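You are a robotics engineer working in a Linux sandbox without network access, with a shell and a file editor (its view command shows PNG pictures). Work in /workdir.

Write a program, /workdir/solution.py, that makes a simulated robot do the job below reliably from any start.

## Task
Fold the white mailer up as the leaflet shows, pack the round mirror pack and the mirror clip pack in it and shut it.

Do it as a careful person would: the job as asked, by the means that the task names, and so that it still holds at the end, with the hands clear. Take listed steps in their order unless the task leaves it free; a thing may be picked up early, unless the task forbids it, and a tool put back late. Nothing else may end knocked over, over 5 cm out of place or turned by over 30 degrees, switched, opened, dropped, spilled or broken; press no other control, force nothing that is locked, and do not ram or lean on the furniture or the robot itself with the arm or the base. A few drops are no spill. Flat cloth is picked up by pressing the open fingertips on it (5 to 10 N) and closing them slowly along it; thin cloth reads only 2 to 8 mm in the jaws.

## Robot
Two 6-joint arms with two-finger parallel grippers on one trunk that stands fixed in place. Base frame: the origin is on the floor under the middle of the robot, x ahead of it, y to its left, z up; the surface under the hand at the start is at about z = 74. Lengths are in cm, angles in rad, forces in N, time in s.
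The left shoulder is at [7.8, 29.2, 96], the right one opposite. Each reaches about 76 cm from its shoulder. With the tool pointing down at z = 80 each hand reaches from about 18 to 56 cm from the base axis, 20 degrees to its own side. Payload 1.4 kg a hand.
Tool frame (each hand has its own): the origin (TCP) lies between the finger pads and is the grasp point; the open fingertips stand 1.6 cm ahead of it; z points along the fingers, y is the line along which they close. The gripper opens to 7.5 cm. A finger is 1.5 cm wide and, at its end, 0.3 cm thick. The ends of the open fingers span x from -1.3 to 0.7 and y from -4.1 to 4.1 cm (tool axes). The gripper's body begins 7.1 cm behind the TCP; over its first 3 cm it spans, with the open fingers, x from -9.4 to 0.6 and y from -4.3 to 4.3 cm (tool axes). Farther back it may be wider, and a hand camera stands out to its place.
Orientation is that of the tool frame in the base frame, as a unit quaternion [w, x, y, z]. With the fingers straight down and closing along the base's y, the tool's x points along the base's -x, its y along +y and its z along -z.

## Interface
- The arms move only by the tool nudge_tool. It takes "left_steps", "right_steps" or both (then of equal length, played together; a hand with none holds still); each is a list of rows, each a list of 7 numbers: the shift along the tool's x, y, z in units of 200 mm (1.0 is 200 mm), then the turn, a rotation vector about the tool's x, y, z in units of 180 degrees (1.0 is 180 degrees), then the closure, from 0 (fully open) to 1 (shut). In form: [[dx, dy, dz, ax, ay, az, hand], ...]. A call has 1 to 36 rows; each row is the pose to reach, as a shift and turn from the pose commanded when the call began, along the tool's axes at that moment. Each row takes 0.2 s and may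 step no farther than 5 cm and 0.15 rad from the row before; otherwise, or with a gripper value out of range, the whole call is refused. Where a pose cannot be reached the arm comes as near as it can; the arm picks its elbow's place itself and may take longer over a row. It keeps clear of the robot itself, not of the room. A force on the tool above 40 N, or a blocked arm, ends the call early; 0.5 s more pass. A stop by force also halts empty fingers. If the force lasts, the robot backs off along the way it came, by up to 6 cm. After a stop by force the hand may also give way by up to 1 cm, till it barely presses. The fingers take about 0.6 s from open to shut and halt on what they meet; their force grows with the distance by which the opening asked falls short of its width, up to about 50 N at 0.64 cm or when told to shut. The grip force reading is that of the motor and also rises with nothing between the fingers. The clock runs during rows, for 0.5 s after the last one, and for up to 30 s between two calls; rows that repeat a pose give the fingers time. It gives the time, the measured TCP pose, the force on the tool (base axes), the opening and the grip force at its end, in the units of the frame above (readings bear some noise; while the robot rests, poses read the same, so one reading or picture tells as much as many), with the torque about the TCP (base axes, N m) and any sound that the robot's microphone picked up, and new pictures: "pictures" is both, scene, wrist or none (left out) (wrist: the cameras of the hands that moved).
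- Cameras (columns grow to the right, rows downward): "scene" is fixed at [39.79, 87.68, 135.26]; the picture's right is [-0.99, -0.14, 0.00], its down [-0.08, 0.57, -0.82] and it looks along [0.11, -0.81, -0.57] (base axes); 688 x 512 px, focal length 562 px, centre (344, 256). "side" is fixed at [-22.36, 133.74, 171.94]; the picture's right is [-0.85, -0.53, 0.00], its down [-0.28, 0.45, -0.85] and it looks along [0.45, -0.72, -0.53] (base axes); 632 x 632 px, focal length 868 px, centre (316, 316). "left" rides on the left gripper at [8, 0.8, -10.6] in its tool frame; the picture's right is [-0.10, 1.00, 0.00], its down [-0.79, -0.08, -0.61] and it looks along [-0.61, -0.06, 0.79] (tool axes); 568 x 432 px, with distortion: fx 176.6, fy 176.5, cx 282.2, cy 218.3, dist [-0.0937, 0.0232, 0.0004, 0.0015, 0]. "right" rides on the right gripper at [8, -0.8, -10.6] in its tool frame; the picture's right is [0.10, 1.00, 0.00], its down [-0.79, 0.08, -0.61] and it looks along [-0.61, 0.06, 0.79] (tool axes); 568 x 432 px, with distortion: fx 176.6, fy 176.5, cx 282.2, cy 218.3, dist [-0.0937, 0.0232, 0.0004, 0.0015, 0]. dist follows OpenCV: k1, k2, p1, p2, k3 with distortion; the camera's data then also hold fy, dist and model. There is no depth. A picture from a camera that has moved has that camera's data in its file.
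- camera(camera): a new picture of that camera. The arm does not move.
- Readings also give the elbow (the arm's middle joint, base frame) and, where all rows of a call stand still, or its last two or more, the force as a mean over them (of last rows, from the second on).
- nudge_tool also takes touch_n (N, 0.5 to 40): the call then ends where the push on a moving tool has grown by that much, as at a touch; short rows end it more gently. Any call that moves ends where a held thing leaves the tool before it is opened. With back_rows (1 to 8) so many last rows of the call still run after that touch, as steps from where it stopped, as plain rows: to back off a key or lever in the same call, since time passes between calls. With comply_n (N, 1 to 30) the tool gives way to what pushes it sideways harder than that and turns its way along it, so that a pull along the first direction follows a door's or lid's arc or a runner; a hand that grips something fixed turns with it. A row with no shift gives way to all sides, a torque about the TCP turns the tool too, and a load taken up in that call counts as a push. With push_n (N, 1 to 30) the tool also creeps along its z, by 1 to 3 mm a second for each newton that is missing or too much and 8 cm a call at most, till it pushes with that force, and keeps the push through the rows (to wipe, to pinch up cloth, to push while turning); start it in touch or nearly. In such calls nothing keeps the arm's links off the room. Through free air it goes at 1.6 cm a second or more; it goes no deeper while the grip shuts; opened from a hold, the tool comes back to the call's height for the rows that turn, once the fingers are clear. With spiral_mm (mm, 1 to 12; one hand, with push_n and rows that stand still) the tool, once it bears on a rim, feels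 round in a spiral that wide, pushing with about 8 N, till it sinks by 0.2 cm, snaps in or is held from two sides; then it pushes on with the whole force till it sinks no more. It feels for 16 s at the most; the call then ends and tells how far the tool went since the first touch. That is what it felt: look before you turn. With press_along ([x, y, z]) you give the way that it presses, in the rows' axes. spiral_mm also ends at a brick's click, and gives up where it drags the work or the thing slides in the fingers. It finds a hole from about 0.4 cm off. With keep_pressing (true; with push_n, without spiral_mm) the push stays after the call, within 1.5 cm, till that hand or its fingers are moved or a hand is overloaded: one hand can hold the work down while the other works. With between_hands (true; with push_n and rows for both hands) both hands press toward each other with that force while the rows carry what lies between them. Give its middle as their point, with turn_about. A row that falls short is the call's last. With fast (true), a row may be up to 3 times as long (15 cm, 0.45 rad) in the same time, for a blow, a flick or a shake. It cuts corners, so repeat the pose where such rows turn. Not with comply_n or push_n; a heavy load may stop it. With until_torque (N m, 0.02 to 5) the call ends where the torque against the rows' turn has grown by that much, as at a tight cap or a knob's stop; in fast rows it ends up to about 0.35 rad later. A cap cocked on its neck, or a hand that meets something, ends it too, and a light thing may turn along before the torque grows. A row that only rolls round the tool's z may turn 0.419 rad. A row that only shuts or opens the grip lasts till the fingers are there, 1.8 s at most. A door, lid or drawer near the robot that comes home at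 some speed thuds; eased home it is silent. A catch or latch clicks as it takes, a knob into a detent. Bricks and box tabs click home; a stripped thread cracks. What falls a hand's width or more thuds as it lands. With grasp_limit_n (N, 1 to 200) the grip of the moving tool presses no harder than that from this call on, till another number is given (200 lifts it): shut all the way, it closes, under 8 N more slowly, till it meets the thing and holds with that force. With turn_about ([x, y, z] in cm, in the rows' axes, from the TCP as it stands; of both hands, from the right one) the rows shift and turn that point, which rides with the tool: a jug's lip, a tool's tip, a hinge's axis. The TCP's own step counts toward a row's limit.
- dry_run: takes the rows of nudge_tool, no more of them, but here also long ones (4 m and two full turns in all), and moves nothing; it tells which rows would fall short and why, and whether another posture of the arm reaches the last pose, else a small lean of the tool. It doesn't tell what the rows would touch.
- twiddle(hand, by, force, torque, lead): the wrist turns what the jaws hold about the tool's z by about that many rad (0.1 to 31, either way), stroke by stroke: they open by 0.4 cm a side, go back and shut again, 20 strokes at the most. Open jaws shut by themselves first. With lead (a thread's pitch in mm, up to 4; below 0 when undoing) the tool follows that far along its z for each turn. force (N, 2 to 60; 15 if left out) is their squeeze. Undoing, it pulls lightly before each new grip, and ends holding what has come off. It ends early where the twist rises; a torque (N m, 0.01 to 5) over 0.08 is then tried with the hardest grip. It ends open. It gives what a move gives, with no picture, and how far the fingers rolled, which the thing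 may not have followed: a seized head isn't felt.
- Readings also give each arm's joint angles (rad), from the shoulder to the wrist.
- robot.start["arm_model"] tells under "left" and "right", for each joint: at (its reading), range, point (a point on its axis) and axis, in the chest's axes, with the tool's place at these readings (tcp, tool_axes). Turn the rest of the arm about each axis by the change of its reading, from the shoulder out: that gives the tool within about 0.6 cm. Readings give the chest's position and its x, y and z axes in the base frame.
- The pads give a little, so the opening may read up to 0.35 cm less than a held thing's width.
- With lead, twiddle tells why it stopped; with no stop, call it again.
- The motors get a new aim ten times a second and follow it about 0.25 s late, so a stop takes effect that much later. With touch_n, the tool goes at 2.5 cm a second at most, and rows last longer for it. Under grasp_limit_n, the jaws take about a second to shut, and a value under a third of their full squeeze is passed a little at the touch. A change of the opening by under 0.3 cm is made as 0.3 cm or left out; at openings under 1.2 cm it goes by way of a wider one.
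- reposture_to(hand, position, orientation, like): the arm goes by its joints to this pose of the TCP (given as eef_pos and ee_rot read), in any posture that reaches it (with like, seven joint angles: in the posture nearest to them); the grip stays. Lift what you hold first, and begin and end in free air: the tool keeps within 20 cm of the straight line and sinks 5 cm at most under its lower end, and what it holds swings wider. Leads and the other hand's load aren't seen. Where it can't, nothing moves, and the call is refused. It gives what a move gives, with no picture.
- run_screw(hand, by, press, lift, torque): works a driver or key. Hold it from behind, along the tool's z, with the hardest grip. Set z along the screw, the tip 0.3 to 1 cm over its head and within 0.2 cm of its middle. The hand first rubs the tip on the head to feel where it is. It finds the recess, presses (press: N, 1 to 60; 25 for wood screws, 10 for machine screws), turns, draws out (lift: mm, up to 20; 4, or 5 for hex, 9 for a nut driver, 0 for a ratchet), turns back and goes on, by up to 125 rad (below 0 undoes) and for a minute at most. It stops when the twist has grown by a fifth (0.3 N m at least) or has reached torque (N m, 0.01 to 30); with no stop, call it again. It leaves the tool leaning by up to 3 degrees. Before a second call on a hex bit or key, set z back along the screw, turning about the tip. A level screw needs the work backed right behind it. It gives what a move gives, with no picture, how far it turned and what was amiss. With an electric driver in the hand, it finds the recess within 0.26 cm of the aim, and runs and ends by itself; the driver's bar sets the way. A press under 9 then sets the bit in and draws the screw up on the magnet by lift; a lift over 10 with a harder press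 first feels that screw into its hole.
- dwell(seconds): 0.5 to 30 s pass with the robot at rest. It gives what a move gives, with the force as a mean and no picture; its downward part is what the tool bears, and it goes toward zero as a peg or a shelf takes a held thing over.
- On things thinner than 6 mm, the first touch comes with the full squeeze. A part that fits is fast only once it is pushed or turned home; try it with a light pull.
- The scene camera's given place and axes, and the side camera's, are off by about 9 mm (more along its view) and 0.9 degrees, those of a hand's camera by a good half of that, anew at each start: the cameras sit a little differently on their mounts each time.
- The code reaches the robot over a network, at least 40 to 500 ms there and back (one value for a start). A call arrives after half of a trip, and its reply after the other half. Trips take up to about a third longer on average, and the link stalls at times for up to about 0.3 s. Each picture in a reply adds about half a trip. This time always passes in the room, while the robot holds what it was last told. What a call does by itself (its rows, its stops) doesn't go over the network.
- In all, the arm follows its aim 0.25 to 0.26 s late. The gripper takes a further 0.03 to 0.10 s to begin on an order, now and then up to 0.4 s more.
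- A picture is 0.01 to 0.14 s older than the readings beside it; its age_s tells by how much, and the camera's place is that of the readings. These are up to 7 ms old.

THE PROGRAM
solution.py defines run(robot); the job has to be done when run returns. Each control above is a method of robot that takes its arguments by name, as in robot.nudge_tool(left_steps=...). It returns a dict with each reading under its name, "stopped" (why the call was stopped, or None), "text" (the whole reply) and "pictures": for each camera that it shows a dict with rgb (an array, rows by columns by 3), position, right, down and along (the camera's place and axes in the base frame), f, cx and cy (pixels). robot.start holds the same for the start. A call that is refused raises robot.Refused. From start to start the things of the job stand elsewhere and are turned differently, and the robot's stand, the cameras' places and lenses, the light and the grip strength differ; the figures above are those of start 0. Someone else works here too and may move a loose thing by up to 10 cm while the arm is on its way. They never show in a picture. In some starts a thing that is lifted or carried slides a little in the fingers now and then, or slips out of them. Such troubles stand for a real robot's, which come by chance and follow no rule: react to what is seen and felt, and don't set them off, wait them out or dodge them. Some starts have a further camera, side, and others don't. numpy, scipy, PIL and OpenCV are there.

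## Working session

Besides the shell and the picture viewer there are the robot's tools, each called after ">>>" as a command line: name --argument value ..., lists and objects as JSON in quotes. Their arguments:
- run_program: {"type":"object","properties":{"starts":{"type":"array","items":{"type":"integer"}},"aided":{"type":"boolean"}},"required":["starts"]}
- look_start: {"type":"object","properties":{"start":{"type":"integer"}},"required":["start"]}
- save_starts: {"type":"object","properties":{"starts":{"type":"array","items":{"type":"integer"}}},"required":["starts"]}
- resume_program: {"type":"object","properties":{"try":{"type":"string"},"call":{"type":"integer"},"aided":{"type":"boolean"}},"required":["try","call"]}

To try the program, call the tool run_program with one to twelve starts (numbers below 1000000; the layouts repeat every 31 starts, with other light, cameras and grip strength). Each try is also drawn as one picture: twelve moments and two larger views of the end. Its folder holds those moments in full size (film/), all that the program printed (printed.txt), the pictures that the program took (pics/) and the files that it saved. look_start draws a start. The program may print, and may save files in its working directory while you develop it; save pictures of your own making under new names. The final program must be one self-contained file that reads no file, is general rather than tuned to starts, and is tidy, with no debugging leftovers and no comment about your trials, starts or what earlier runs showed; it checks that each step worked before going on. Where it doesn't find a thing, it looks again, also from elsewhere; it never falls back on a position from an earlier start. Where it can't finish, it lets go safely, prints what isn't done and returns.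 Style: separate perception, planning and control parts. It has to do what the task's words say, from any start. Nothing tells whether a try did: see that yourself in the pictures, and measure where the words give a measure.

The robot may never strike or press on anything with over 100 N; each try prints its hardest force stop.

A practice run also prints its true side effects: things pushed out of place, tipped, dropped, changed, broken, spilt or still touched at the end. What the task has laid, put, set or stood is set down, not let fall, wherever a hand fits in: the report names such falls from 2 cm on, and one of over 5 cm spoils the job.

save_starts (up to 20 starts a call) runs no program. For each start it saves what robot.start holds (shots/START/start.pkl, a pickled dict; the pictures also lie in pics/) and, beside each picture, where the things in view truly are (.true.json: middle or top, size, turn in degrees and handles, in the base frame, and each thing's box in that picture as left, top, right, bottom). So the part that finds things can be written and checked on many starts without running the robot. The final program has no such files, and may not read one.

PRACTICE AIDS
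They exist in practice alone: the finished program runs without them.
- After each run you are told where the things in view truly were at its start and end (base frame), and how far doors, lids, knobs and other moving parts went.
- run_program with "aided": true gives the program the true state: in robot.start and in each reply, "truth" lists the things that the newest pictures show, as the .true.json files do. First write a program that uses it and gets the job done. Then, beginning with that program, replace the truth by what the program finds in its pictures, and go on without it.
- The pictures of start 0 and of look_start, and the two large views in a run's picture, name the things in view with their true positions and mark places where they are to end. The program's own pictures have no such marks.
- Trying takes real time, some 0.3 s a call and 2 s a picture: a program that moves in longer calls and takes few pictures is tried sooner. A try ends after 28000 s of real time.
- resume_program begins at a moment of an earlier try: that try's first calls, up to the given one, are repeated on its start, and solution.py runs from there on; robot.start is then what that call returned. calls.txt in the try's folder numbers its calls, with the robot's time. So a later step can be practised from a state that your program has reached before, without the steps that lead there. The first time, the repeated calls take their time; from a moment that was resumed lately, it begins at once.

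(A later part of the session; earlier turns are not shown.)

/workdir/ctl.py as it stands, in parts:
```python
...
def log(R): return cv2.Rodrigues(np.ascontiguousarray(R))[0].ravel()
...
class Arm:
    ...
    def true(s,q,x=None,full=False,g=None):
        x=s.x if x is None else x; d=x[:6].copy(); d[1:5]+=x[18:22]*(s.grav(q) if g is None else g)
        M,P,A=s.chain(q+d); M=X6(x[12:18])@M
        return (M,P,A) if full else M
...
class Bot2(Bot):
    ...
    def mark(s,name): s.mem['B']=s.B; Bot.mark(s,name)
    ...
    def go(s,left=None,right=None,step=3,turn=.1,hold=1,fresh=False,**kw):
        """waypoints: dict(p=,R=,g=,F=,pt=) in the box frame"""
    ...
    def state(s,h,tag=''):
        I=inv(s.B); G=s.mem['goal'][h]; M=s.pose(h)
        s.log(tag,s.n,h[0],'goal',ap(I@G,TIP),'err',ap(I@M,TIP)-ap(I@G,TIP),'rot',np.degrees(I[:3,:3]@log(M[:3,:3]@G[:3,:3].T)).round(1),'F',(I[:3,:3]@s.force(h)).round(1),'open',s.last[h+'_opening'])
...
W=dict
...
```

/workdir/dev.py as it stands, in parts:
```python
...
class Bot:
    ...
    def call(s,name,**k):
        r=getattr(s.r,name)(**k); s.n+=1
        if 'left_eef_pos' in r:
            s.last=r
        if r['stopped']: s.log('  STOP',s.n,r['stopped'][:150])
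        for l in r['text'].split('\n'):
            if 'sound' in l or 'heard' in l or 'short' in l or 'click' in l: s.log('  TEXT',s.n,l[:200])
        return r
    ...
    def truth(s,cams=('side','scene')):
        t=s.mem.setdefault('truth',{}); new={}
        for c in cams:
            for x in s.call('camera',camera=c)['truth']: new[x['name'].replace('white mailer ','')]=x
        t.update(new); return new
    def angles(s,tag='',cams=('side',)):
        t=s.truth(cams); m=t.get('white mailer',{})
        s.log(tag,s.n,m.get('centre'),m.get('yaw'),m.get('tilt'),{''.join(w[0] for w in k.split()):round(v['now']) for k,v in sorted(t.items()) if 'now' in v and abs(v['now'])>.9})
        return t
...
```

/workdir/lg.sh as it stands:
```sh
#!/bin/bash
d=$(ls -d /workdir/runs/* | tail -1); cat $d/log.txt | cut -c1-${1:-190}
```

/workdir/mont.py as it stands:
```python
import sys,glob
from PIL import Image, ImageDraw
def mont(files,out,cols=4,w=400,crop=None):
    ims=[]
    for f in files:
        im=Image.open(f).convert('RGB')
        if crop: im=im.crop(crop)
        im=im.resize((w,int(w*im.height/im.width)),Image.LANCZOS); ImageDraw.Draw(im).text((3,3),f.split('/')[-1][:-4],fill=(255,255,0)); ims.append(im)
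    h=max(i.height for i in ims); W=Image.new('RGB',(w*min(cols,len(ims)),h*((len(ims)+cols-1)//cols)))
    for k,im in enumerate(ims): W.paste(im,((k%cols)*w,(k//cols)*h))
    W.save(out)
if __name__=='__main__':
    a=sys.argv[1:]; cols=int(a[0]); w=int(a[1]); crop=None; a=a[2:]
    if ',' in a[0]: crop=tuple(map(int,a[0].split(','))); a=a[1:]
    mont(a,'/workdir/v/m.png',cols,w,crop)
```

View /workdir/start0/pics/000_side.png

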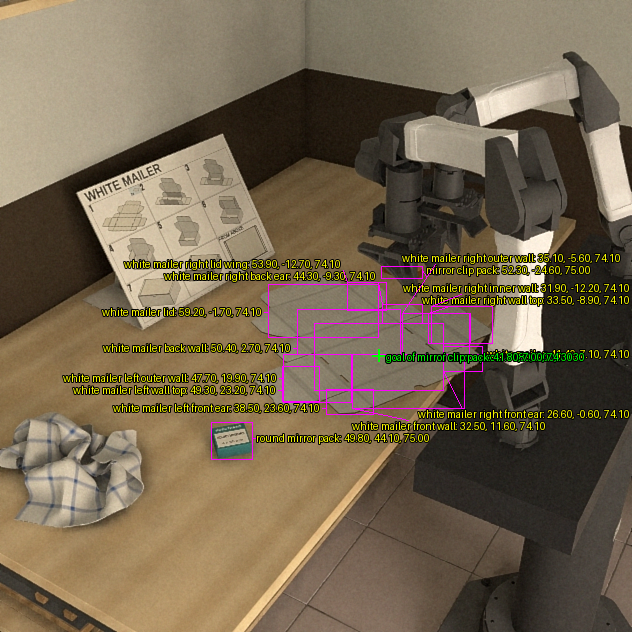

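```bash
cd /workdir && python3 - <<'E'
from PIL import Image
im=Image.open('shots/0/pics/000_scene.png').crop((0,70,230,330)).resize((920,1040),Image.LANCZOS); im.save('v/a.png')
E
ls runs/*/ | head -80; cat runs/014_start1/*.txt | tail -5 | cut -c1-300
```

```text
runs/003_start15/:
calls.txt
film
film.png
pics
printed.txt
solution.py

runs/004_start15/:
b0.pkl
b0.png
b1.pkl
b1.png
b10.pkl
b10.png
b11.pkl
b11.png
b12.pkl
b12.png
b13.pkl
b13.png
b14.pkl
b14.png
b15.pkl
b15.png
b16.pkl
b16.png
b17.pkl
b17.png
b18.pkl
b18.png
b19.pkl
b19.png
b2.pkl
b2.png
b3.pkl
b3.png
b4.pkl
b4.png
b5.pkl
b5.png
b6.pkl
b6.png
b7.pkl
b7.png
b8.pkl
b8.png
b9.pkl
b9.png
calls.txt
film
film.png
g0.pkl
g0.png
g1.pkl
g1.png
g2.pkl
g2.png
g3.pkl
g3.png
g4.pkl
g4.png
gl0.pkl
gl0.png
gl1.pkl
gl1.png
gl2.pkl
gl2.png
gl3.pkl
gl3.png
gl4.pkl
gl4.png
log.txt
pics
printed.txt
solution.py

runs/005_start15/:
calls.txt
film
 172 [39.6, 0.0, 74.1] -95.0 0 {'lfe': 168}
 176 l goal [-9.8 16.   3. ] err [-0.29 -0.04 -0.11] rot [0.2 0.3 0.1] F [ 3.9 -1.4 -1.9] open 0.0
 177 [39.6, 0.0, 74.1] -95.0 0 {'lfe': 88}
waited 179 [39.6, 0.0, 74.1] -95.0 0 {'lfe': 88}
MARK m1 call 180
```

View /workdir/v/a.png

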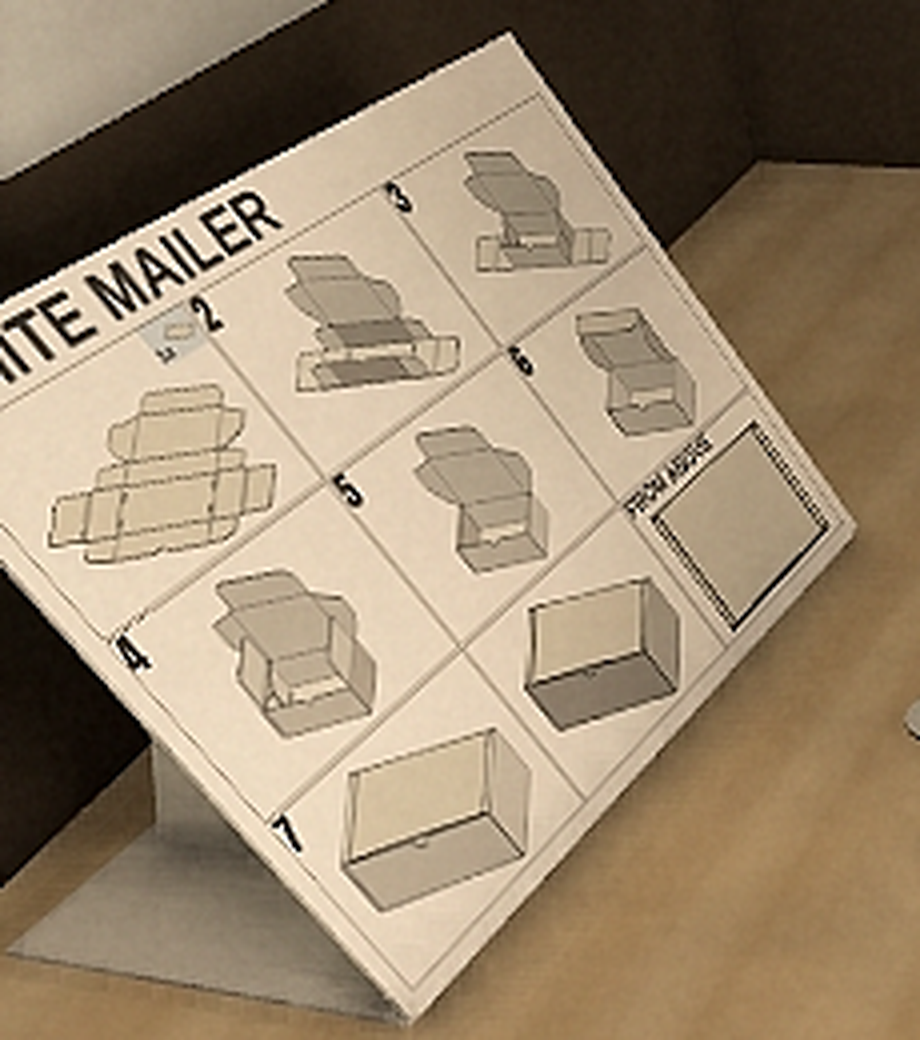

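```bash
cd /workdir
cat > solution.py <<'E'
import sys; sys.path.insert(0,'/workdir')
from ctl import *
def run(robot):
    b=Bot2(robot,'/workdir/runs/010_start1/m1.pkl'); b.B=T(Rz(-6),[39.6,0,74]); b.dry=False
    def mv(y,z=3.5,wait=0,F=0,look=True):
        b.go(left=W(p=[-9.8,y,z],F=[0,-F,0]),step=.7)
        for _ in range(wait): b.call('dwell',seconds=30)
        if look: b.angles(f'{y} {wait}',cams=('left',))
    for a in (35,45,55): mv(10.5+.7+6.15*np.cos(np.radians(a)),6.15*np.sin(np.radians(a))-.5,F=3.5,look=False)
    mv(13,3,look=False)
    for w in (0,1,2,4):
        mv(10.5,3,wait=w); mv(16,3); mv(13,4,look=False)
    mv(16,3,wait=2)
    mv(13,4,look=False); mv(9.0,3,wait=1); mv(16,3)
    # un-fold it again
    mv(16,9,look=False); mv(7,9,look=False); mv(7,4,look=False); mv(13,3.5); mv(7,4); mv(15,2.5); mv(7,4); mv(15,5,look=False); mv(15,1.0); mv(15,9)
E
```

```text
(no output)
```

>>> resume_program --try "010_start1" --call 108 --aided true

```text
start 1: the program ran to its end; ended at 473 s after 57 calls; force stops 0; side effects: mailer is still touched; picture: runs/015_start1/film.png
truly, at the start (base frame, cm): white mailer middle [41.9, 0.4, 74.1], turned -102.0 degrees; round mirror pack middle [47.3, 37.3, 75.0], turned 138.0 degrees; white mailer inside top [42.3, 0.3, 74.3], turned -102.0 degrees; mirror clip pack middle [47.7, -33.3, 75.0], turned -54.0 degrees; white mailer right front ear middle [29.4, -10.8, 74.1], turned to -0.0 degrees (shut 90.0, open 0.0); white mailer left front ear middle [35.0, 15.6, 74.1], turned to -0.0 degrees (shut 90.0, open 0.0); white mailer right outer wall middle [38.9, -13.5, 74.1], turned to 0.0 degrees (shut 90.0, open 0.0); white mailer right wall top middle [38.1, -17.1, 74.1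], turned to 0.0 degrees (shut 90.0, open 0.0); white mailer left wall top middle [45.6, 17.9, 74.1], turned to 0.0 degrees (shut 90.0, open 0.0); white mailer left outer wall middle [44.8, 14.3, 74.1], turned to 0.0 degrees (shut 90.0, open 0.0); white mailer right inner wall middle [37.4, -20.7, 74.1], turned to 0.0 degrees (shut 90.0, open 0.0); white mailer left inner wall middle [46.3, 21.4, 74.1], turned to 0.0 degrees (shut 90.0, open 0.0); white mailer front wall middle [32.1, 2.4, 74.1], turned to 0.0 degrees (shut 90.0, open 0.0); white mailer right back ear middle [48.7, -14.9, 74.1], turned to 0.0 degrees (shut 90.0, open 0.0); white mailer left back ear middle [54.3, 11.5, 74.1], turned to 0.0 degrees (shut 90.0, open 0.0); white mailer back wall middle [51.7, -1.7, 74.1], turned to -0.0 degrees (shut 90.0, open 0.0)
truly, at the end (base frame, cm): white mailer middle [39.6, 0.0, 74.1], turned -95.0 degrees; round mirror pack middle [47.3, 37.3, 75.0], turned 138.0 degrees; white mailer inside top [40.0, -0.1, 74.3], turned -95.0 degrees; mirror clip pack middle [47.7, -33.3, 75.0], turned -54.0 degrees; white mailer right outer wall middle [38.2, -14.2, 74.2], turned to 0.0 degrees (shut 90.0, open 0.0); white mailer left front ear middle [31.0, 14.0, 75.6], turned to 28.9 degrees (shut 90.0, open 0.0); white mailer right wall top middle [37.9, -17.8, 74.2], turned to -0.0 degrees (shut 90.0, open 0.0); white mailer right front ear middle [28.5, -12.5, 74.2], turned to 0.0 degrees (shut 90.0, open 0.0); white mailer right back ear middle [48.1, -14.4, 74.2], turned to 0.1 degrees (shut 90.0, open 0.0); white mailer front wall middle [29.7, 0.9, 74.1], turned to 0.0 degrees (shut 90.0, open 0.0); white mailer back wall middle [49.6, -1.0, 74.1], turned to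 0.0 degrees (shut 90.0, open 0.0); white mailer right inner wall middle [37.6, -21.5, 74.2], turned to -0.0 degrees (shut 90.0, open 0.0); white mailer left outer wall middle [40.9, 14.1, 74.2], turned to 0.0 degrees (shut 90.0, open 0.0); white mailer left wall top middle [41.3, 17.8, 74.2], turned to -0.0 degrees (shut 90.0, open 0.0); white mailer left inner wall middle [41.6, 21.4, 74.2], turned to -0.0 degrees (shut 90.0, open 0.0); white mailer right lid wing middle [58.3, -14.1, 74.2], turned to 0.0 degrees (shut 90.0, open 0.0)
truly, parts that move: white mailer right front ear turns from 90 (shut) to 0 (open) degrees: -0 at the start, -0 to 0.1 on the way, 0 at the end; white mailer left front ear turns from 90 (shut) to 0 (open) degrees: -0 at the start, -0 to 122.3 on the way, 28.9 at the end; white mailer right outer wall turns from 90 (shut) to 0 (open) degrees: 0 at the start, 0 to 0 on the way, 0 at the end; white mailer right wall top turns from 90 (shut) to 0 (open) degrees: 0 at the start, 0 to 0 on the way, -0 at the end; white mailer left wall top turns from 90 (shut) to 0 (open) degrees: 0 at the start, 0 to 0 on the way, -0 at the end; white mailer left outer wall turns from 90 (shut) to 0 (open) degrees: 0 at the start, 0 to 0 on the way, 0 at the end; white mailer right inner wall turns from 90 (shut) to 0 (open) degrees: 0 at the start, 0 to 0 on the way, -0 at the end; white mailer left inner wall turns from 90 (shut) to 0 (open) degrees: 0 at the start, 0 to 0 on the way, -0 at the end
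```

```bash
cd /workdir && ./lg.sh
```

```text
10.5 0 114 [39.6, 0.0, 74.1] -95.0 0 {'lfe': 91}
16 0 116 [39.6, 0.0, 74.1] -95.0 0 {'lfe': 45}
10.5 1 120 [39.6, 0.0, 74.1] -95.0 0 {'lfe': 94}
16 0 122 [39.6, 0.0, 74.1] -95.0 0 {'lfe': 54}
10.5 2 127 [39.6, 0.0, 74.1] -95.0 0 {'lfe': 95}
16 0 129 [39.6, 0.0, 74.1] -95.0 0 {'lfe': 55}
10.5 4 136 [39.6, 0.0, 74.1] -95.0 0 {'lfe': 95}
16 0 138 [39.6, 0.0, 74.1] -95.0 0 {'lfe': 55}
16 2 143 [39.6, 0.0, 74.1] -95.0 0 {'lfe': 55}
9.0 1 147 [39.6, 0.0, 74.1] -95.0 0 {'lfe': 122}
16 0 149 [39.6, 0.0, 74.1] -95.0 0 {'lfe': 72}
13 0 154 [39.6, 0.0, 74.1] -95.0 0 {'lfe': 44}
7 0 156 [39.6, 0.0, 74.1] -95.0 0 {'lfe': 58}
15 0 158 [39.6, 0.0, 74.1] -95.0 0 {'lfe': 25}
7 0 160 [39.6, 0.0, 74.1] -95.0 0 {'lfe': 47}
15 0 163 [39.6, 0.0, 74.1] -95.0 0 {'lfe': 7}
15 0 165 [39.6, 0.0, 74.1] -95.0 0 {'lfe': 29}
```

```bash
cd /workdir
python3 mont.py 3 480 runs/004_start15/g[0-4].png runs/004_start15/gl0.png
```

```text
(no output)
```

View /workdir/v/m.png

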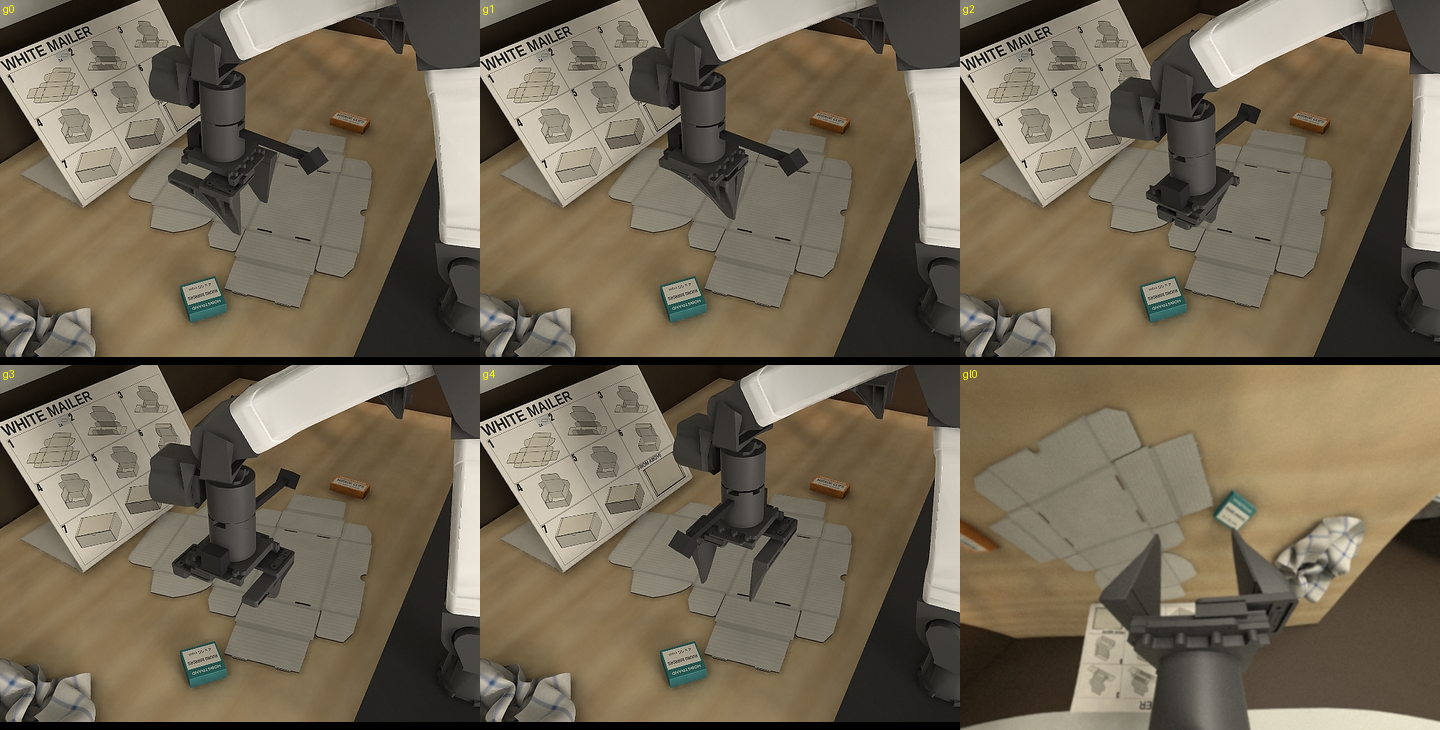

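```bash
cd /workdir && head -12 runs/010_start1/log.txt | cut -c1-170; python3 - <<'E'
import json,glob,numpy as np
for s in range(31):
    t={}
    for f in glob.glob(f'shots/{s}/pics/*.true.json'):
        for x in json.load(open(f))['things']: t[x['name']]=x
    m=t['white mailer']; a=np.radians(m['yaw']+90); R=np.array([[np.cos(a),-np.sin(a)],[np.sin(a),np.cos(a)]])
    r=t['round mirror pack']; c=t['mirror clip pack']
    print(s,m['centre'][:2],round(m['yaw']+90),'round',r['centre'][:2],((np.array(r['centre'][:2])-m['centre'][:2])@R).round(),'clip',c['centre'][:2],((np.array(c['centre'][:2])-m['centre'][:2])@R).round())
E
```

```text
 79 l goal [-9.8 19.  -0.1] err [-0.67  0.26 -0.16] rot [0.6 1.3 0.5] F [ 0.2 -1.3  7.4] open 0.0
 81 l goal [-9.8 18.  -0.1] err [-0.63  0.98 -0.09] rot [1.8 1.3 0.3] F [2.2 4.8 3.3] open 0.0
 83 l goal [-9.8 17.  -0.1] err [-0.63  1.91 -0.11] rot [4.2 1.3 0.8] F [1.3 6.7 7. ] open 0.0
 85 l goal [-9.8 16.  -0.1] err [-0.59  2.83 -0.11] rot [6.3 1.3 1.1] F [0.1 8.9 7.8] open 0.0
 87 l goal [-9.8 15.  -0.1] err [-0.57  3.76 -0.13] rot [8.6 1.4 1.6] F [ 1.2 13.1 10.4] open 0.0
 89 l goal [-9.8 14.  -0.1] err [-0.19  2.75 -0.14] rot [7.4 0.2 0.5] F [-0.4  6.3  6.6] open 0.0
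 91 l goal [-9.8 13.  -0.1] err [ 0.16  3.32 -0.18] rot [ 7.4 -0.1  1.5] F [-5.9 11.1 14.8] open 0.0
 94 l goal [-9.8 13.   0.2] err [ 0.03  3.19 -0.34] rot [7.4 0.5 1.9] F [-0.3 10.1  1.5] open 0.0
 95 [39.8, 0.0, 74.1] -96.0 0 {}
 97 l goal [-9.8 13.   0.6] err [-0.19  3.06 -0.72] rot [7.4 0.8 1.7] F [-0.   6.7 -3. ] open 0.0
 98 [39.7, 0.0, 74.1] -96.0 0 {}
 100 l goal [-9.8 13.   1.2] err [-0.29  2.99 -0.85] rot [7.4 0.9 1.6] F [ 0.6  7.8 -3.7] open 0.0
0 [41.4, 7.1] -26 round [49.8, 44.1] [-9. 37.] clip [52.3, -24.6] [ 24. -24.]
1 [41.9, 0.4] -12 round [47.3, 37.3] [-2. 37.] clip [47.7, -33.3] [ 13. -32.]
2 [34.0, -1.9] -13 round [38.1, 43.7] [-6. 45.] clip [40.7, -31.4] [ 13. -27.]
3 [37.6, -4.8] -27 round [43.2, 30.7] [-11.  34.] clip [45.1, -34.8] [ 20. -23.]
4 [39.0, 10.8] 28 round [41.4, 41.2] [16. 26.] clip [44.1, -23.5] [-12. -33.]
5 [32.1, -0.8] -16 round [43.4, 37.7] [ 0. 40.] clip [39.8, -31.7] [ 16. -28.]
6 [31.8, 13.8] -29 round [37.6, 53.0] [-14.  37.] clip [31.4, -22.1] [ 17. -32.]
7 [29.2, 18.0] -15 round [32.4, 49.8] [-5. 32.] clip [39.0, -17.5] [ 19. -32.]
8 [46.3, 6.8] 39 round [48.7, 37.5] [21. 22.] clip [47.0, -31.8] [-24. -30.]
9 [38.6, 17.0] 35 round [45.0, 47.2] [23. 21.] clip [39.8, -12.6] [-16. -25.]
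10 [29.5, 0.5] 29 round [32.5, 42.8] [23. 36.] clip [29.1, -28.2] [-14. -25.]
11 [38.7, 13.8] -22 round [39.7, 42.5] [-10.  27.] clip [39.1, -27.9] [ 16. -39.]
12 [43.6, 10.1] -27 round [47.1, 45.0] [-13.  33.] clip [48.2, -23.3] [ 19. -28.]
13 [41.3, 3.9] 13 round [49.8, 40.0] [16. 33.] clip [52.8, -28.4] [  4. -34.]
14 [40.9, 3.1] 38 round [48.3, 36.3] [26. 22.] clip [41.2, -38.5] [-25. -33.]
15 [38.0, 7.3] 11 round [40.7, 36.6] [ 8. 28.] clip [38.1, -23.8] [ -6. -31.]
16 [41.7, 3.5] 38 round [36.0, 37.4] [16. 30.] clip [35.3, -31.6] [-27. -24.]
17 [42.9, 14.7] 31 round [45.7, 49.8] [20. 29.] clip [44.6, -16.2] [-14. -27.]
18 [32.0, 18.3] -27 round [40.3, 47.7] [-6. 30.] clip [36.0, -16.9] [ 20. -30.]
19 [43.1, 15.4] -9 round [46.7, 51.3] [-2. 36.] clip [50.6, -23.0] [ 13. -37.]
20 [39.7, 22.3] 35 round [35.0, 51.2] [13. 26.] clip [43.4, -19.6] [-21. -36.]
21 [39.9, 0.7] 36 round [47.2, 42.7] [31. 30.] clip [39.9, -26.3] [-16. -22.]
22 [36.6, 13.0] -4 round [38.8, 43.8] [ 0. 31.] clip [37.9, -20.8] [  4. -34.]
23 [42.6, 5.4] 19 round [43.8, 41.3] [13. 34.] clip [39.6, -24.6] [-13. -27.]
24 [40.2, 17.1] -28 round [43.7, 48.1] [-11.  29.] clip [45.1, -18.7] [ 21. -29.]
25 [32.0, 9.0] 5 round [39.7, 43.2] [11. 33.] clip [39.3, -32.6] [  4. -42.]
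26 [36.6, 9.2] 38 round [43.1, 43.9] [26. 23.] clip [45.4, -21.9] [-12. -30.]
27 [32.8, -4.0] -34 round [42.7, 32.3] [-12.  36.] clip [36.9, -39.9] [ 23. -27.]
28 [36.5, 19.2] -7 round [37.8, 52.7] [-3. 33.] clip [37.1, -16.4] [  5. -35.]
29 [42.8, 12.0] -14 round [51.4, 42.0] [ 1. 31.] clip [47.1, -28.0] [ 14. -38.]
30 [46.3, 18.4] 27 round [49.8, 46.9] [16. 24.] clip [55.6, -23.0] [-11. -41.]
```

```bash
cd /workdir && tail -22 runs/009_start1/log.txt | cut -c1-170; sed -n '1,30p' runs/009_start1/solution.py; sed -n '55,70p' runs/009_start1/calls.txt | cut -c1-150
```

```text
 89 [40.3, 0.4, 74.1] -100.0 0 {}
 91 l goal [-9.5 13.   3. ] err [-0.1   0.08 -0.11] rot [0.2 0.5 0.1] F [-0.5  1.1 -3.6] open 0.0
 92 [40.3, 0.4, 74.1] -100.0 0 {}
 94 l goal [-9.5 11.5  3. ] err [-0.07  0.13 -0.15] rot [0.1 0.2 0.2] F [-3.   1.8  1.4] open 0.0
 95 [40.3, 0.4, 74.1] -100.0 0 {}
 98 l goal [-9.5 13.   3. ] err [-0.18  0.16 -0.08] rot [0.3 0.2 0.1] F [ 3.4 -0.2 -2.6] open 0.0
 99 [40.3, 0.4, 74.1] -100.0 0 {}
 101 l goal [-9.5 16.   3. ] err [-0.03  0.12  0.05] rot [0.4 0.1 0. ] F [ 0.2 -0.5 -2.5] open 0.0
 102 [40.3, 0.4, 74.1] -100.0 0 {}
 105 l goal [-9.5 10.   3. ] err [-0.18  0.02 -0.19] rot [0.2 0.1 0. ] F [-3.3  1.9  2.7] open 0.0
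 106 [40.3, 0.4, 74.1] -100.0 0 {}
 108 l goal [-9.5  9.   3. ] err [-0.08  0.05 -0.13] rot [0.2 0.2 0.2] F [-3.2  2.2  1.1] open 0.0
 109 [40.3, 0.4, 74.1] -100.0 0 {}
 112 l goal [-9.5 13.   3. ] err [-0.2   0.1  -0.07] rot [0.  0.3 0.1] F [ 3.4 -1.6 -2.4] open 0.0
 113 [40.3, 0.4, 74.1] -100.0 0 {}
 115 l goal [-9.5 16.   3. ] err [-0.02 -0.    0.01] rot [0.  0.1 0.2] F [-0.2 -1.3 -3.5] open 0.0
 116 [40.3, 0.4, 74.1] -100.0 0 {}
 118 l goal [-9.5  7.   3. ] err [-0.04  0.07 -0.16] rot [0.3 0.4 0.2] F [-5.   2.   1.7] open 0.0
 119 [40.3, 0.4, 74.1] -100.0 0 {}
 122 l goal [-9.5 16.   3. ] err [-0.24 -0.05 -0.1 ] rot [0.  0.3 0.2] F [-4.8 -0.6  0.6] open 0.0
 123 [40.3, 0.4, 74.1] -100.0 0 {}
 126 [40.3, 0.4, 74.1] -100.0 0 {}
import sys; sys.path.insert(0,'/workdir')
from ctl import *
def run(robot):
    b=Bot2(robot); b.calibrate(boxframe(robot.start['truth']))
    drag(b,T(p=[37,0,74])); b.angles()
    b.mark('m0')
    b.go(right=W(p=[0,-7,8],R=ori(30,60,10),g=1),left=W(p=[-9.5,17.8,8],R=ori(90,-90,10),g=1))
    b.go(right=W(p=[0,-7,1]),left=W(p=[-9.5,17.8,1])); b.state('left'); b.state('right')
    b.go(right=W(p=[0,-7,.3],F=[0,0,-3]),left=W(p=[-9.5,17.8,0],F=[0,0,-3]),step=.5); b.state('left'); b.state('right')
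    b.go(right=W(F=[0,0,-12]),left=W(F=[0,-4,-3])); b.state('left'); b.state('right')
    b.snap('left','l0')
    k=1
    for y,z,F in [(17.3,0,[0,-4,-1]),(17.3,.5,[0,-4,0]),(17,1.5,[0,-3,0]),(15,2.5,0),(13,3,0),(11.5,3,0),(13,3,0),(16,3,0),(10,3,0),(9,3,0),(13,3,0),(16,3,0),(7,3,0),(16,3,0)]:
        b.go(left=W(p=[-9.5,y,z],F=np.zeros(3)+F),step=.7); b.state('left'); b.angles(cams=('left',)); 
        if k in (3,6,8,10,13,14): b.snap('left',f's{k}')
        k+=1
    b.call('dwell',seconds=10); b.angles(cams=('left',))
55 63.9 s dry_run
56 65.3 s nudge_tool
57 65.4 s dry_run
58 66.9 s nudge_tool
59 67.0 s dry_run
60 69.8 s nudge_tool
61 69.9 s dry_run
62 71.2 s nudge_tool
63 71.3 s dry_run
64 72.8 s nudge_tool
65 72.9 s camera
66 73.0 s camera
67 73.2 s camera
68 73.4 s dry_run
69 78.2 s nudge_tool
70 78.3 s dry_run
```

```bash
cd /workdir && sed -n '15,24p' runs/009_start1/log.txt | cut -c1-200;  sed -n '44,56p' runs/009_start1/calls.txt | cut -c1-150
```

```text
 48 r goal [ -6. -12.   9.] err [-0.02 -0.13 -0.09] rot [-0.3 -0.1 -0.6] F [ 4.2  3.2 -0.2] open 7.49
 51 r goal [ 8. -6.  9.] err [-0.3  -0.05 -0.25] rot [-0.   0.3  0.4] F [-5.7 -5.   0.6] open 7.49
calib 15 0.8758651226968813 [-0.02 -0.    0.13] [ 0.   -0.01 -0.   -0.39  0.07  0.42] [ 0.01  0.01  0.   -0.26  0.25  0.17]
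 60 l goal [-6.34  6.43  0.3 ] err [1.35 0.24 0.16] rot [ 0.5 -3.1  0.2] F [5.7 0.1 3.4] open 0.0
 60 r goal [-3.05 -9.22  0.3 ] err [1.02 0.5  0.08] rot [ 1.5 -2.3 -0.1] F [4.8 3.5 2. ] open 0.0
locate [ 3.28  0.56 -9.61  3.51  0.32 -9.67]
 B [40.39  0.44] -9.638531442380867
 67 [40.3, 0.4, 74.2] -100.0 0 {}
MARK m0 call 67
 71 l goal [-9.5 17.8  1. ] err [-0.24  0.01 -0.03] rot [-0.1  0.7  0.3] F [1.1 0.2 2.4] open 0.0
44 47.1 s dry_run
45 50.9 s nudge_tool
46 51.0 s camera
47 51.2 s dry_run
48 54.3 s nudge_tool
49 54.4 s camera
50 54.6 s dry_run
51 58.7 s nudge_tool
52 58.8 s camera
53 60.8 s dry_run
54 63.8 s nudge_tool
55 63.9 s dry_run
56 65.3 s nudge_tool
```

```bash
cd /workdir && cat >> ctl.py <<'E'
PIV={'left outer wall':(0,10.83),'right outer wall':(0,-10.83),'front wall':(-6.65,0),'back wall':(6.65,0)}
def tframe(b,cams=('side','scene'),tag=None,quiet=False):
    """true box frame and angles"""
    t=b.truth(cams); m=t.get('white mailer')
    if m is None: t.update(b.truth(('left','right'))); m=t['white mailer']
    A=[(0,0)]; P=[m['centre'][:2]]
    for k,v in PIV.items():
        if k in t: A.append(v); P.append(t[k]['pivot'][:2])
    a=np.radians(m['yaw']+90); A=np.array(A); P=np.array(P)
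    if len(A)>2:
        a0=A-A.mean(0); p0=P-P.mean(0); a=np.arctan2((a0[:,0]*p0[:,1]-a0[:,1]*p0[:,0]).sum(),(a0*p0).sum())
    R=Rz(np.degrees(a)); c=P.mean(0)-R[:2,:2]@A.mean(0)
    b.ang={''.join(w[0] for w in k.split()):v['now'] for k,v in sorted(t.items()) if 'now' in v}
    if not quiet: b.log(tag or 'T',b.n,c.round(1),round(np.degrees(a),1),*(('tilt',m['tilt'],m['centre'][2]) if m['tilt'] else ()),' '.join(f'{k}={v:.0f}' for k,v in b.ang.items() if abs(v)>1.5))
    return T(R,[*c,74])
E
cat > solution.py <<'E'
import sys; sys.path.insert(0,'/workdir')
from ctl import *
def run(robot):
    b=Bot2(robot,'/workdir/runs/009_start1/m0.pkl'); b.B=tframe(b)
    for F,mu,tg in ((8,.5,(37,0,-5)),(12,.5,(34,0,0)),(12,.8,(34,4,0)),(8,.8,(36,0,0))):
        Bn=T(Rz(tg[2]),[tg[0],tg[1],74]); pl=(0,9);pr=(0,-9)
        b.go(left=W(p=[*pl,4],R=ori(-30,-45,10),g=1),right=W(p=[*pr,4],R=ori(30,45,10),g=1))
        b.go(left=W(p=[*pl,1]),right=W(p=[*pr,1]))
        b.go(left=W(p=[*pl,0],F=[0,0,-F]),right=W(p=[*pr,0],F=[0,0,-F]),step=.7); b.state('left'); b.state('right')
        D=inv(b.B)@Bn; w={}
        for h,p in (('left',pl),('right',pr)):
            e=ap(D,[*p,0]); u=e-[*p,0]; u/=np.linalg.norm(u); w[h]=[W(F=u*mu*F+[0,0,-F]),W(p=e,F=u*mu*F+[0,0,-F])]
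        b.go(**w,step=.7); b.state('left'); b.state('right')
        b.go(left=W(F=[0,0,-F]),right=W(F=[0,0,-F]),step=1); b.state('left'); b.state('right')
        b.go(left=W(d=[0,0,3]),right=W(d=[0,0,3]),step=1)
        b.B=tframe(b)
    b.mark('m1')
E
```

```text
(no output)
```

>>> resume_program --try "009_start1" --call 67 --aided true

```text
start 1: the program ran to its end; ended at 121 s after 58 calls; force stops 0; side effects: none; picture: runs/016_start1/film.png
truly, at the start (base frame, cm): white mailer middle [41.9, 0.4, 74.1], turned -102.0 degrees; round mirror pack middle [47.3, 37.3, 75.0], turned 138.0 degrees; white mailer inside top [42.3, 0.3, 74.3], turned -102.0 degrees; mirror clip pack middle [47.7, -33.3, 75.0], turned -54.0 degrees; white mailer right front ear middle [29.4, -10.8, 74.1], turned to -0.0 degrees (shut 90.0, open 0.0); white mailer left front ear middle [35.0, 15.6, 74.1], turned to -0.0 degrees (shut 90.0, open 0.0); white mailer right outer wall middle [38.9, -13.5, 74.1], turned to 0.0 degrees (shut 90.0, open 0.0); white mailer right wall top middle [38.1, -17.1, 74.1], turned to 0.0 degrees (shut 90.0, open 0.0); white mailer left wall top middle [45.6, 17.9, 74.1], turned to 0.0 degrees (shut 90.0, open 0.0); white mailer left outer wall middle [44.8, 14.3, 74.1], turned to 0.0 degrees (shut 90.0, open 0.0); white mailer right inner wall middle [37.4, -20.7, 74.1], turned to 0.0 degrees (shut 90.0, open 0.0); white mailer left inner wall middle [46.3, 21.4, 74.1], turned to 0.0 degrees (shut 90.0, open 0.0); white mailer front wall middle [32.1, 2.4, 74.1], turned to 0.0 degrees (shut 90.0, open 0.0); white mailer right back ear middle [48.7, -14.9, 74.1], turned to 0.0 degrees (shut 90.0, open 0.0); white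 mailer left back ear middle [54.3, 11.5, 74.1], turned to 0.0 degrees (shut 90.0, open 0.0); white mailer back wall middle [51.7, -1.7, 74.1], turned to -0.0 degrees (shut 90.0, open 0.0)
truly, at the end (base frame, cm): white mailer middle [36.5, -0.2, 74.1], turned -92.0 degrees; round mirror pack middle [47.3, 37.3, 75.0], turned 138.0 degrees; white mailer inside top [36.9, -0.2, 74.3], turned -92.0 degrees; mirror clip pack middle [47.7, -33.3, 75.0], turned -54.0 degrees; white mailer left outer wall middle [37.0, 14.0, 74.2], turned to 0.0 degrees (shut 90.0, open 0.0); white mailer right outer wall middle [36.0, -14.4, 74.2], turned to 0.0 degrees (shut 90.0, open 0.0); white mailer left wall top middle [37.1, 17.7, 74.2], turned to 0.0 degrees (shut 90.0, open 0.0); white mailer right wall top middle [35.9, -18.1, 74.2], turned to 0.0 degrees (shut 90.0, open 0.0); white mailer left front ear middle [27.1, 13.6, 74.2], turned to 0.0 degrees (shut 90.0, open 0.0); white mailer right front ear middle [26.2, -13.4, 74.2], turned to 0.0 degrees (shut 90.0, open 0.0); white mailer right back ear middle [45.9, -14.0, 74.2], turned to 0.0 degrees (shut 90.0, open 0.0); white mailer left back ear middle [46.8, 13.0, 74.2], turned to 0.0 degrees (shut 90.0, open 0.0); white mailer left inner wall middle [37.2, 21.3, 74.2], turned to 0.0 degrees (shut 90.0, open 0.0); white mailer right inner wall middle [35.8, -21.7, 74.2], turned to 0.0 degrees (shut 90.0, open 0.0); white mailer front wall middle [26.5, 0.1, 74.2], turned to 0.1 degrees (shut 90.0, open 0.0); white mailer back wall middle [46.5, -0.5, 74.1], turned to -0.0 degrees (shut 90.0, open 0.0)
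truly, parts that move: white mailer right front ear turns from 90 (shut) to 0 (open) degrees: -0 at the start, -0 to -0 on the way, 0 at the end; white mailer left front ear turns from 90 (shut) to 0 (open) degrees: -0 at the start, -0 to -0 on the way, 0 at the end; white mailer right outer wall turns from 90 (shut) to 0 (open) degrees: 0 at the start, 0 to 0 on the way, 0 at the end; white mailer right wall top turns from 90 (shut) to 0 (open) degrees: 0 at the start, 0 to 0 on the way, 0 at the end; white mailer left wall top turns from 90 (shut) to 0 (open) degrees: 0 at the start, 0 to 0 on the way, 0 at the end; white mailer left outer wall turns from 90 (shut) to 0 (open) degrees: 0 at the start, 0 to 0 on the way, 0 at the end; white mailer right inner wall turns from 90 (shut) to 0 (open) degrees: 0 at the start, 0 to 0 on the way, 0 at the end; white mailer left inner wall turns from 90 (shut) to 0 (open) degrees: 0 at the start, 0 to 0 on the way, 0 at the end
```

```bash
cd /workdir && ./lg.sh
```

```text
T 69 [40.3  0.4] -9.8 
 75 l goal [0. 9. 0.] err [-0.33  0.25  0.23] rot [ 0.3  0.9 -0.1] F [ 1.  -1.2 14.4] open 0.0
 75 r goal [-0. -9. -0.] err [-0.41 -0.31  0.16] rot [-0.7  0.7 -0.3] F [-1.5 -0.4 13.6] open 0.0
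 77 l goal [-3.97  8.03  0.  ] err [0.14 0.14 0.33] rot [ 0.1 -0.4 -0.1] F [8.3 0.1 6.9] open 0.0
 77 r goal [-2.48 -9.91 -0.  ] err [-0.22 -0.13  0.27] rot [0.  0.2 0.1] F [6.1 2.4 7.1] open 0.0
 79 l goal [-3.97  8.03  0.  ] err [0.46 0.22 0.37] rot [ 0.3 -1.   0.3] F [-0.8  1.6  5.8] open 0.0
 79 r goal [-2.48 -9.91 -0.  ] err [ 0.07 -0.    0.28] rot [ 0.1 -0.5 -0.3] F [-0.5 -2.1  5.6] open 0.0
T 83 [38.3  0.2] -7.9 
 89 l goal [ 0.  9. -0.] err [-0.58  0.4   0.16] rot [1.  0.9 0.4] F [-1.5 -0.3 18.4] open 0.0
 89 r goal [ 0. -9. -0.] err [-0.44 -0.36  0.13] rot [-0.8  0.8  0.3] F [ 1.1  1.4 17.7] open 0.0
 91 l goal [-5.47  8.12 -0.  ] err [-0.5   0.19  0.17] rot [ 0.4  0.7 -0.4] F [ 8.3 -0.3 11.3] open 0.0
 91 r goal [-2.99 -9.7  -0.  ] err [-0.89 -0.55  0.1 ] rot [-1.   1.7  0.3] F [ 7.   2.4 12. ] open 0.0
 93 l goal [-5.47  8.12 -0.  ] err [0.05 0.21 0.29] rot [ 0.6 -0.5  0.3] F [-0.8  3.   9.4] open 0.0
 93 r goal [-2.99 -9.7  -0.  ] err [-0.34 -0.31  0.23] rot [-0.5  0.7 -0.2] F [-0.6 -1.1  9. ] open 0.0
T 97 [35.2  0.1] -4.8 
 103 l goal [-0.  9. -0.] err [-0.53  0.44  0.15] rot [1.1 0.7 0.4] F [-2.4  0.1 18. ] open 0.0
 103 r goal [-0. -9. -0.] err [-0.37 -0.43  0.14] rot [-0.7  0.8  0. ] F [-0.3  0.1 17. ] open 0.0
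 105 l goal [-2.24 12.74 -0.  ] err [-3.08  3.02  0.01] rot [6.2 5.8 0.7] F [ 6.3 -6.4 12.3] open 0.0
 105 r goal [-0.75 -5.2  -0.  ] err [-0.56  2.37  0.35] rot [5.  1.3 0.9] F [-1.5 -9.1 12.3] open 0.0
 107 l goal [-2.24 12.74 -0.  ] err [-2.5   2.49  0.1 ] rot [5.3 4.7 0.3] F [-4.4  3.2 10.9] open 0.0
 107 r goal [-0.75 -5.2  -0.  ] err [-0.3   1.82  0.21] rot [3.8 1.3 0.6] F [-3.6  0.6 11.7] open 0.0
T 111 [33.6  5.3] 3.1 
 117 l goal [ 0.  9. -0.] err [-0.59  0.38  0.16] rot [0.9 1.  0.2] F [-1.1 -0.1 13.7] open 0.0
 117 r goal [ 0. -9. -0.] err [-0.37 -0.23  0.25] rot [-0.7  0.5  0.4] F [ 2.1 -0.4 13.7] open 0.0
 119 l goal [ 2.62  3.6  -0.  ] err [ 0.81 -0.9   0.38] rot [-1.7 -1.7 -0.2] F [-6.   7.3  9.8] open 0.0
 119 r goal [  1.64 -14.37  -0.  ] err [ 0.2  -1.41  0.22] rot [-3.  -0.4 -0.8] F [2.6 5.1 8.2] open 0.0
 121 l goal [ 2.62  3.6  -0.  ] err [ 0.68 -0.75  0.26] rot [-1.2 -1.4 -0.1] F [ 3.  -0.6 13.7] open 0.0
 121 r goal [  1.64 -14.37  -0.  ] err [ 0.03 -0.98  0.24] rot [-2.2 -0.4 -0.3] F [ 3.7 -1.2  8.4] open 0.0
T 125 [36.5 -0.2] -2.0 
MARK m1 call 125
```

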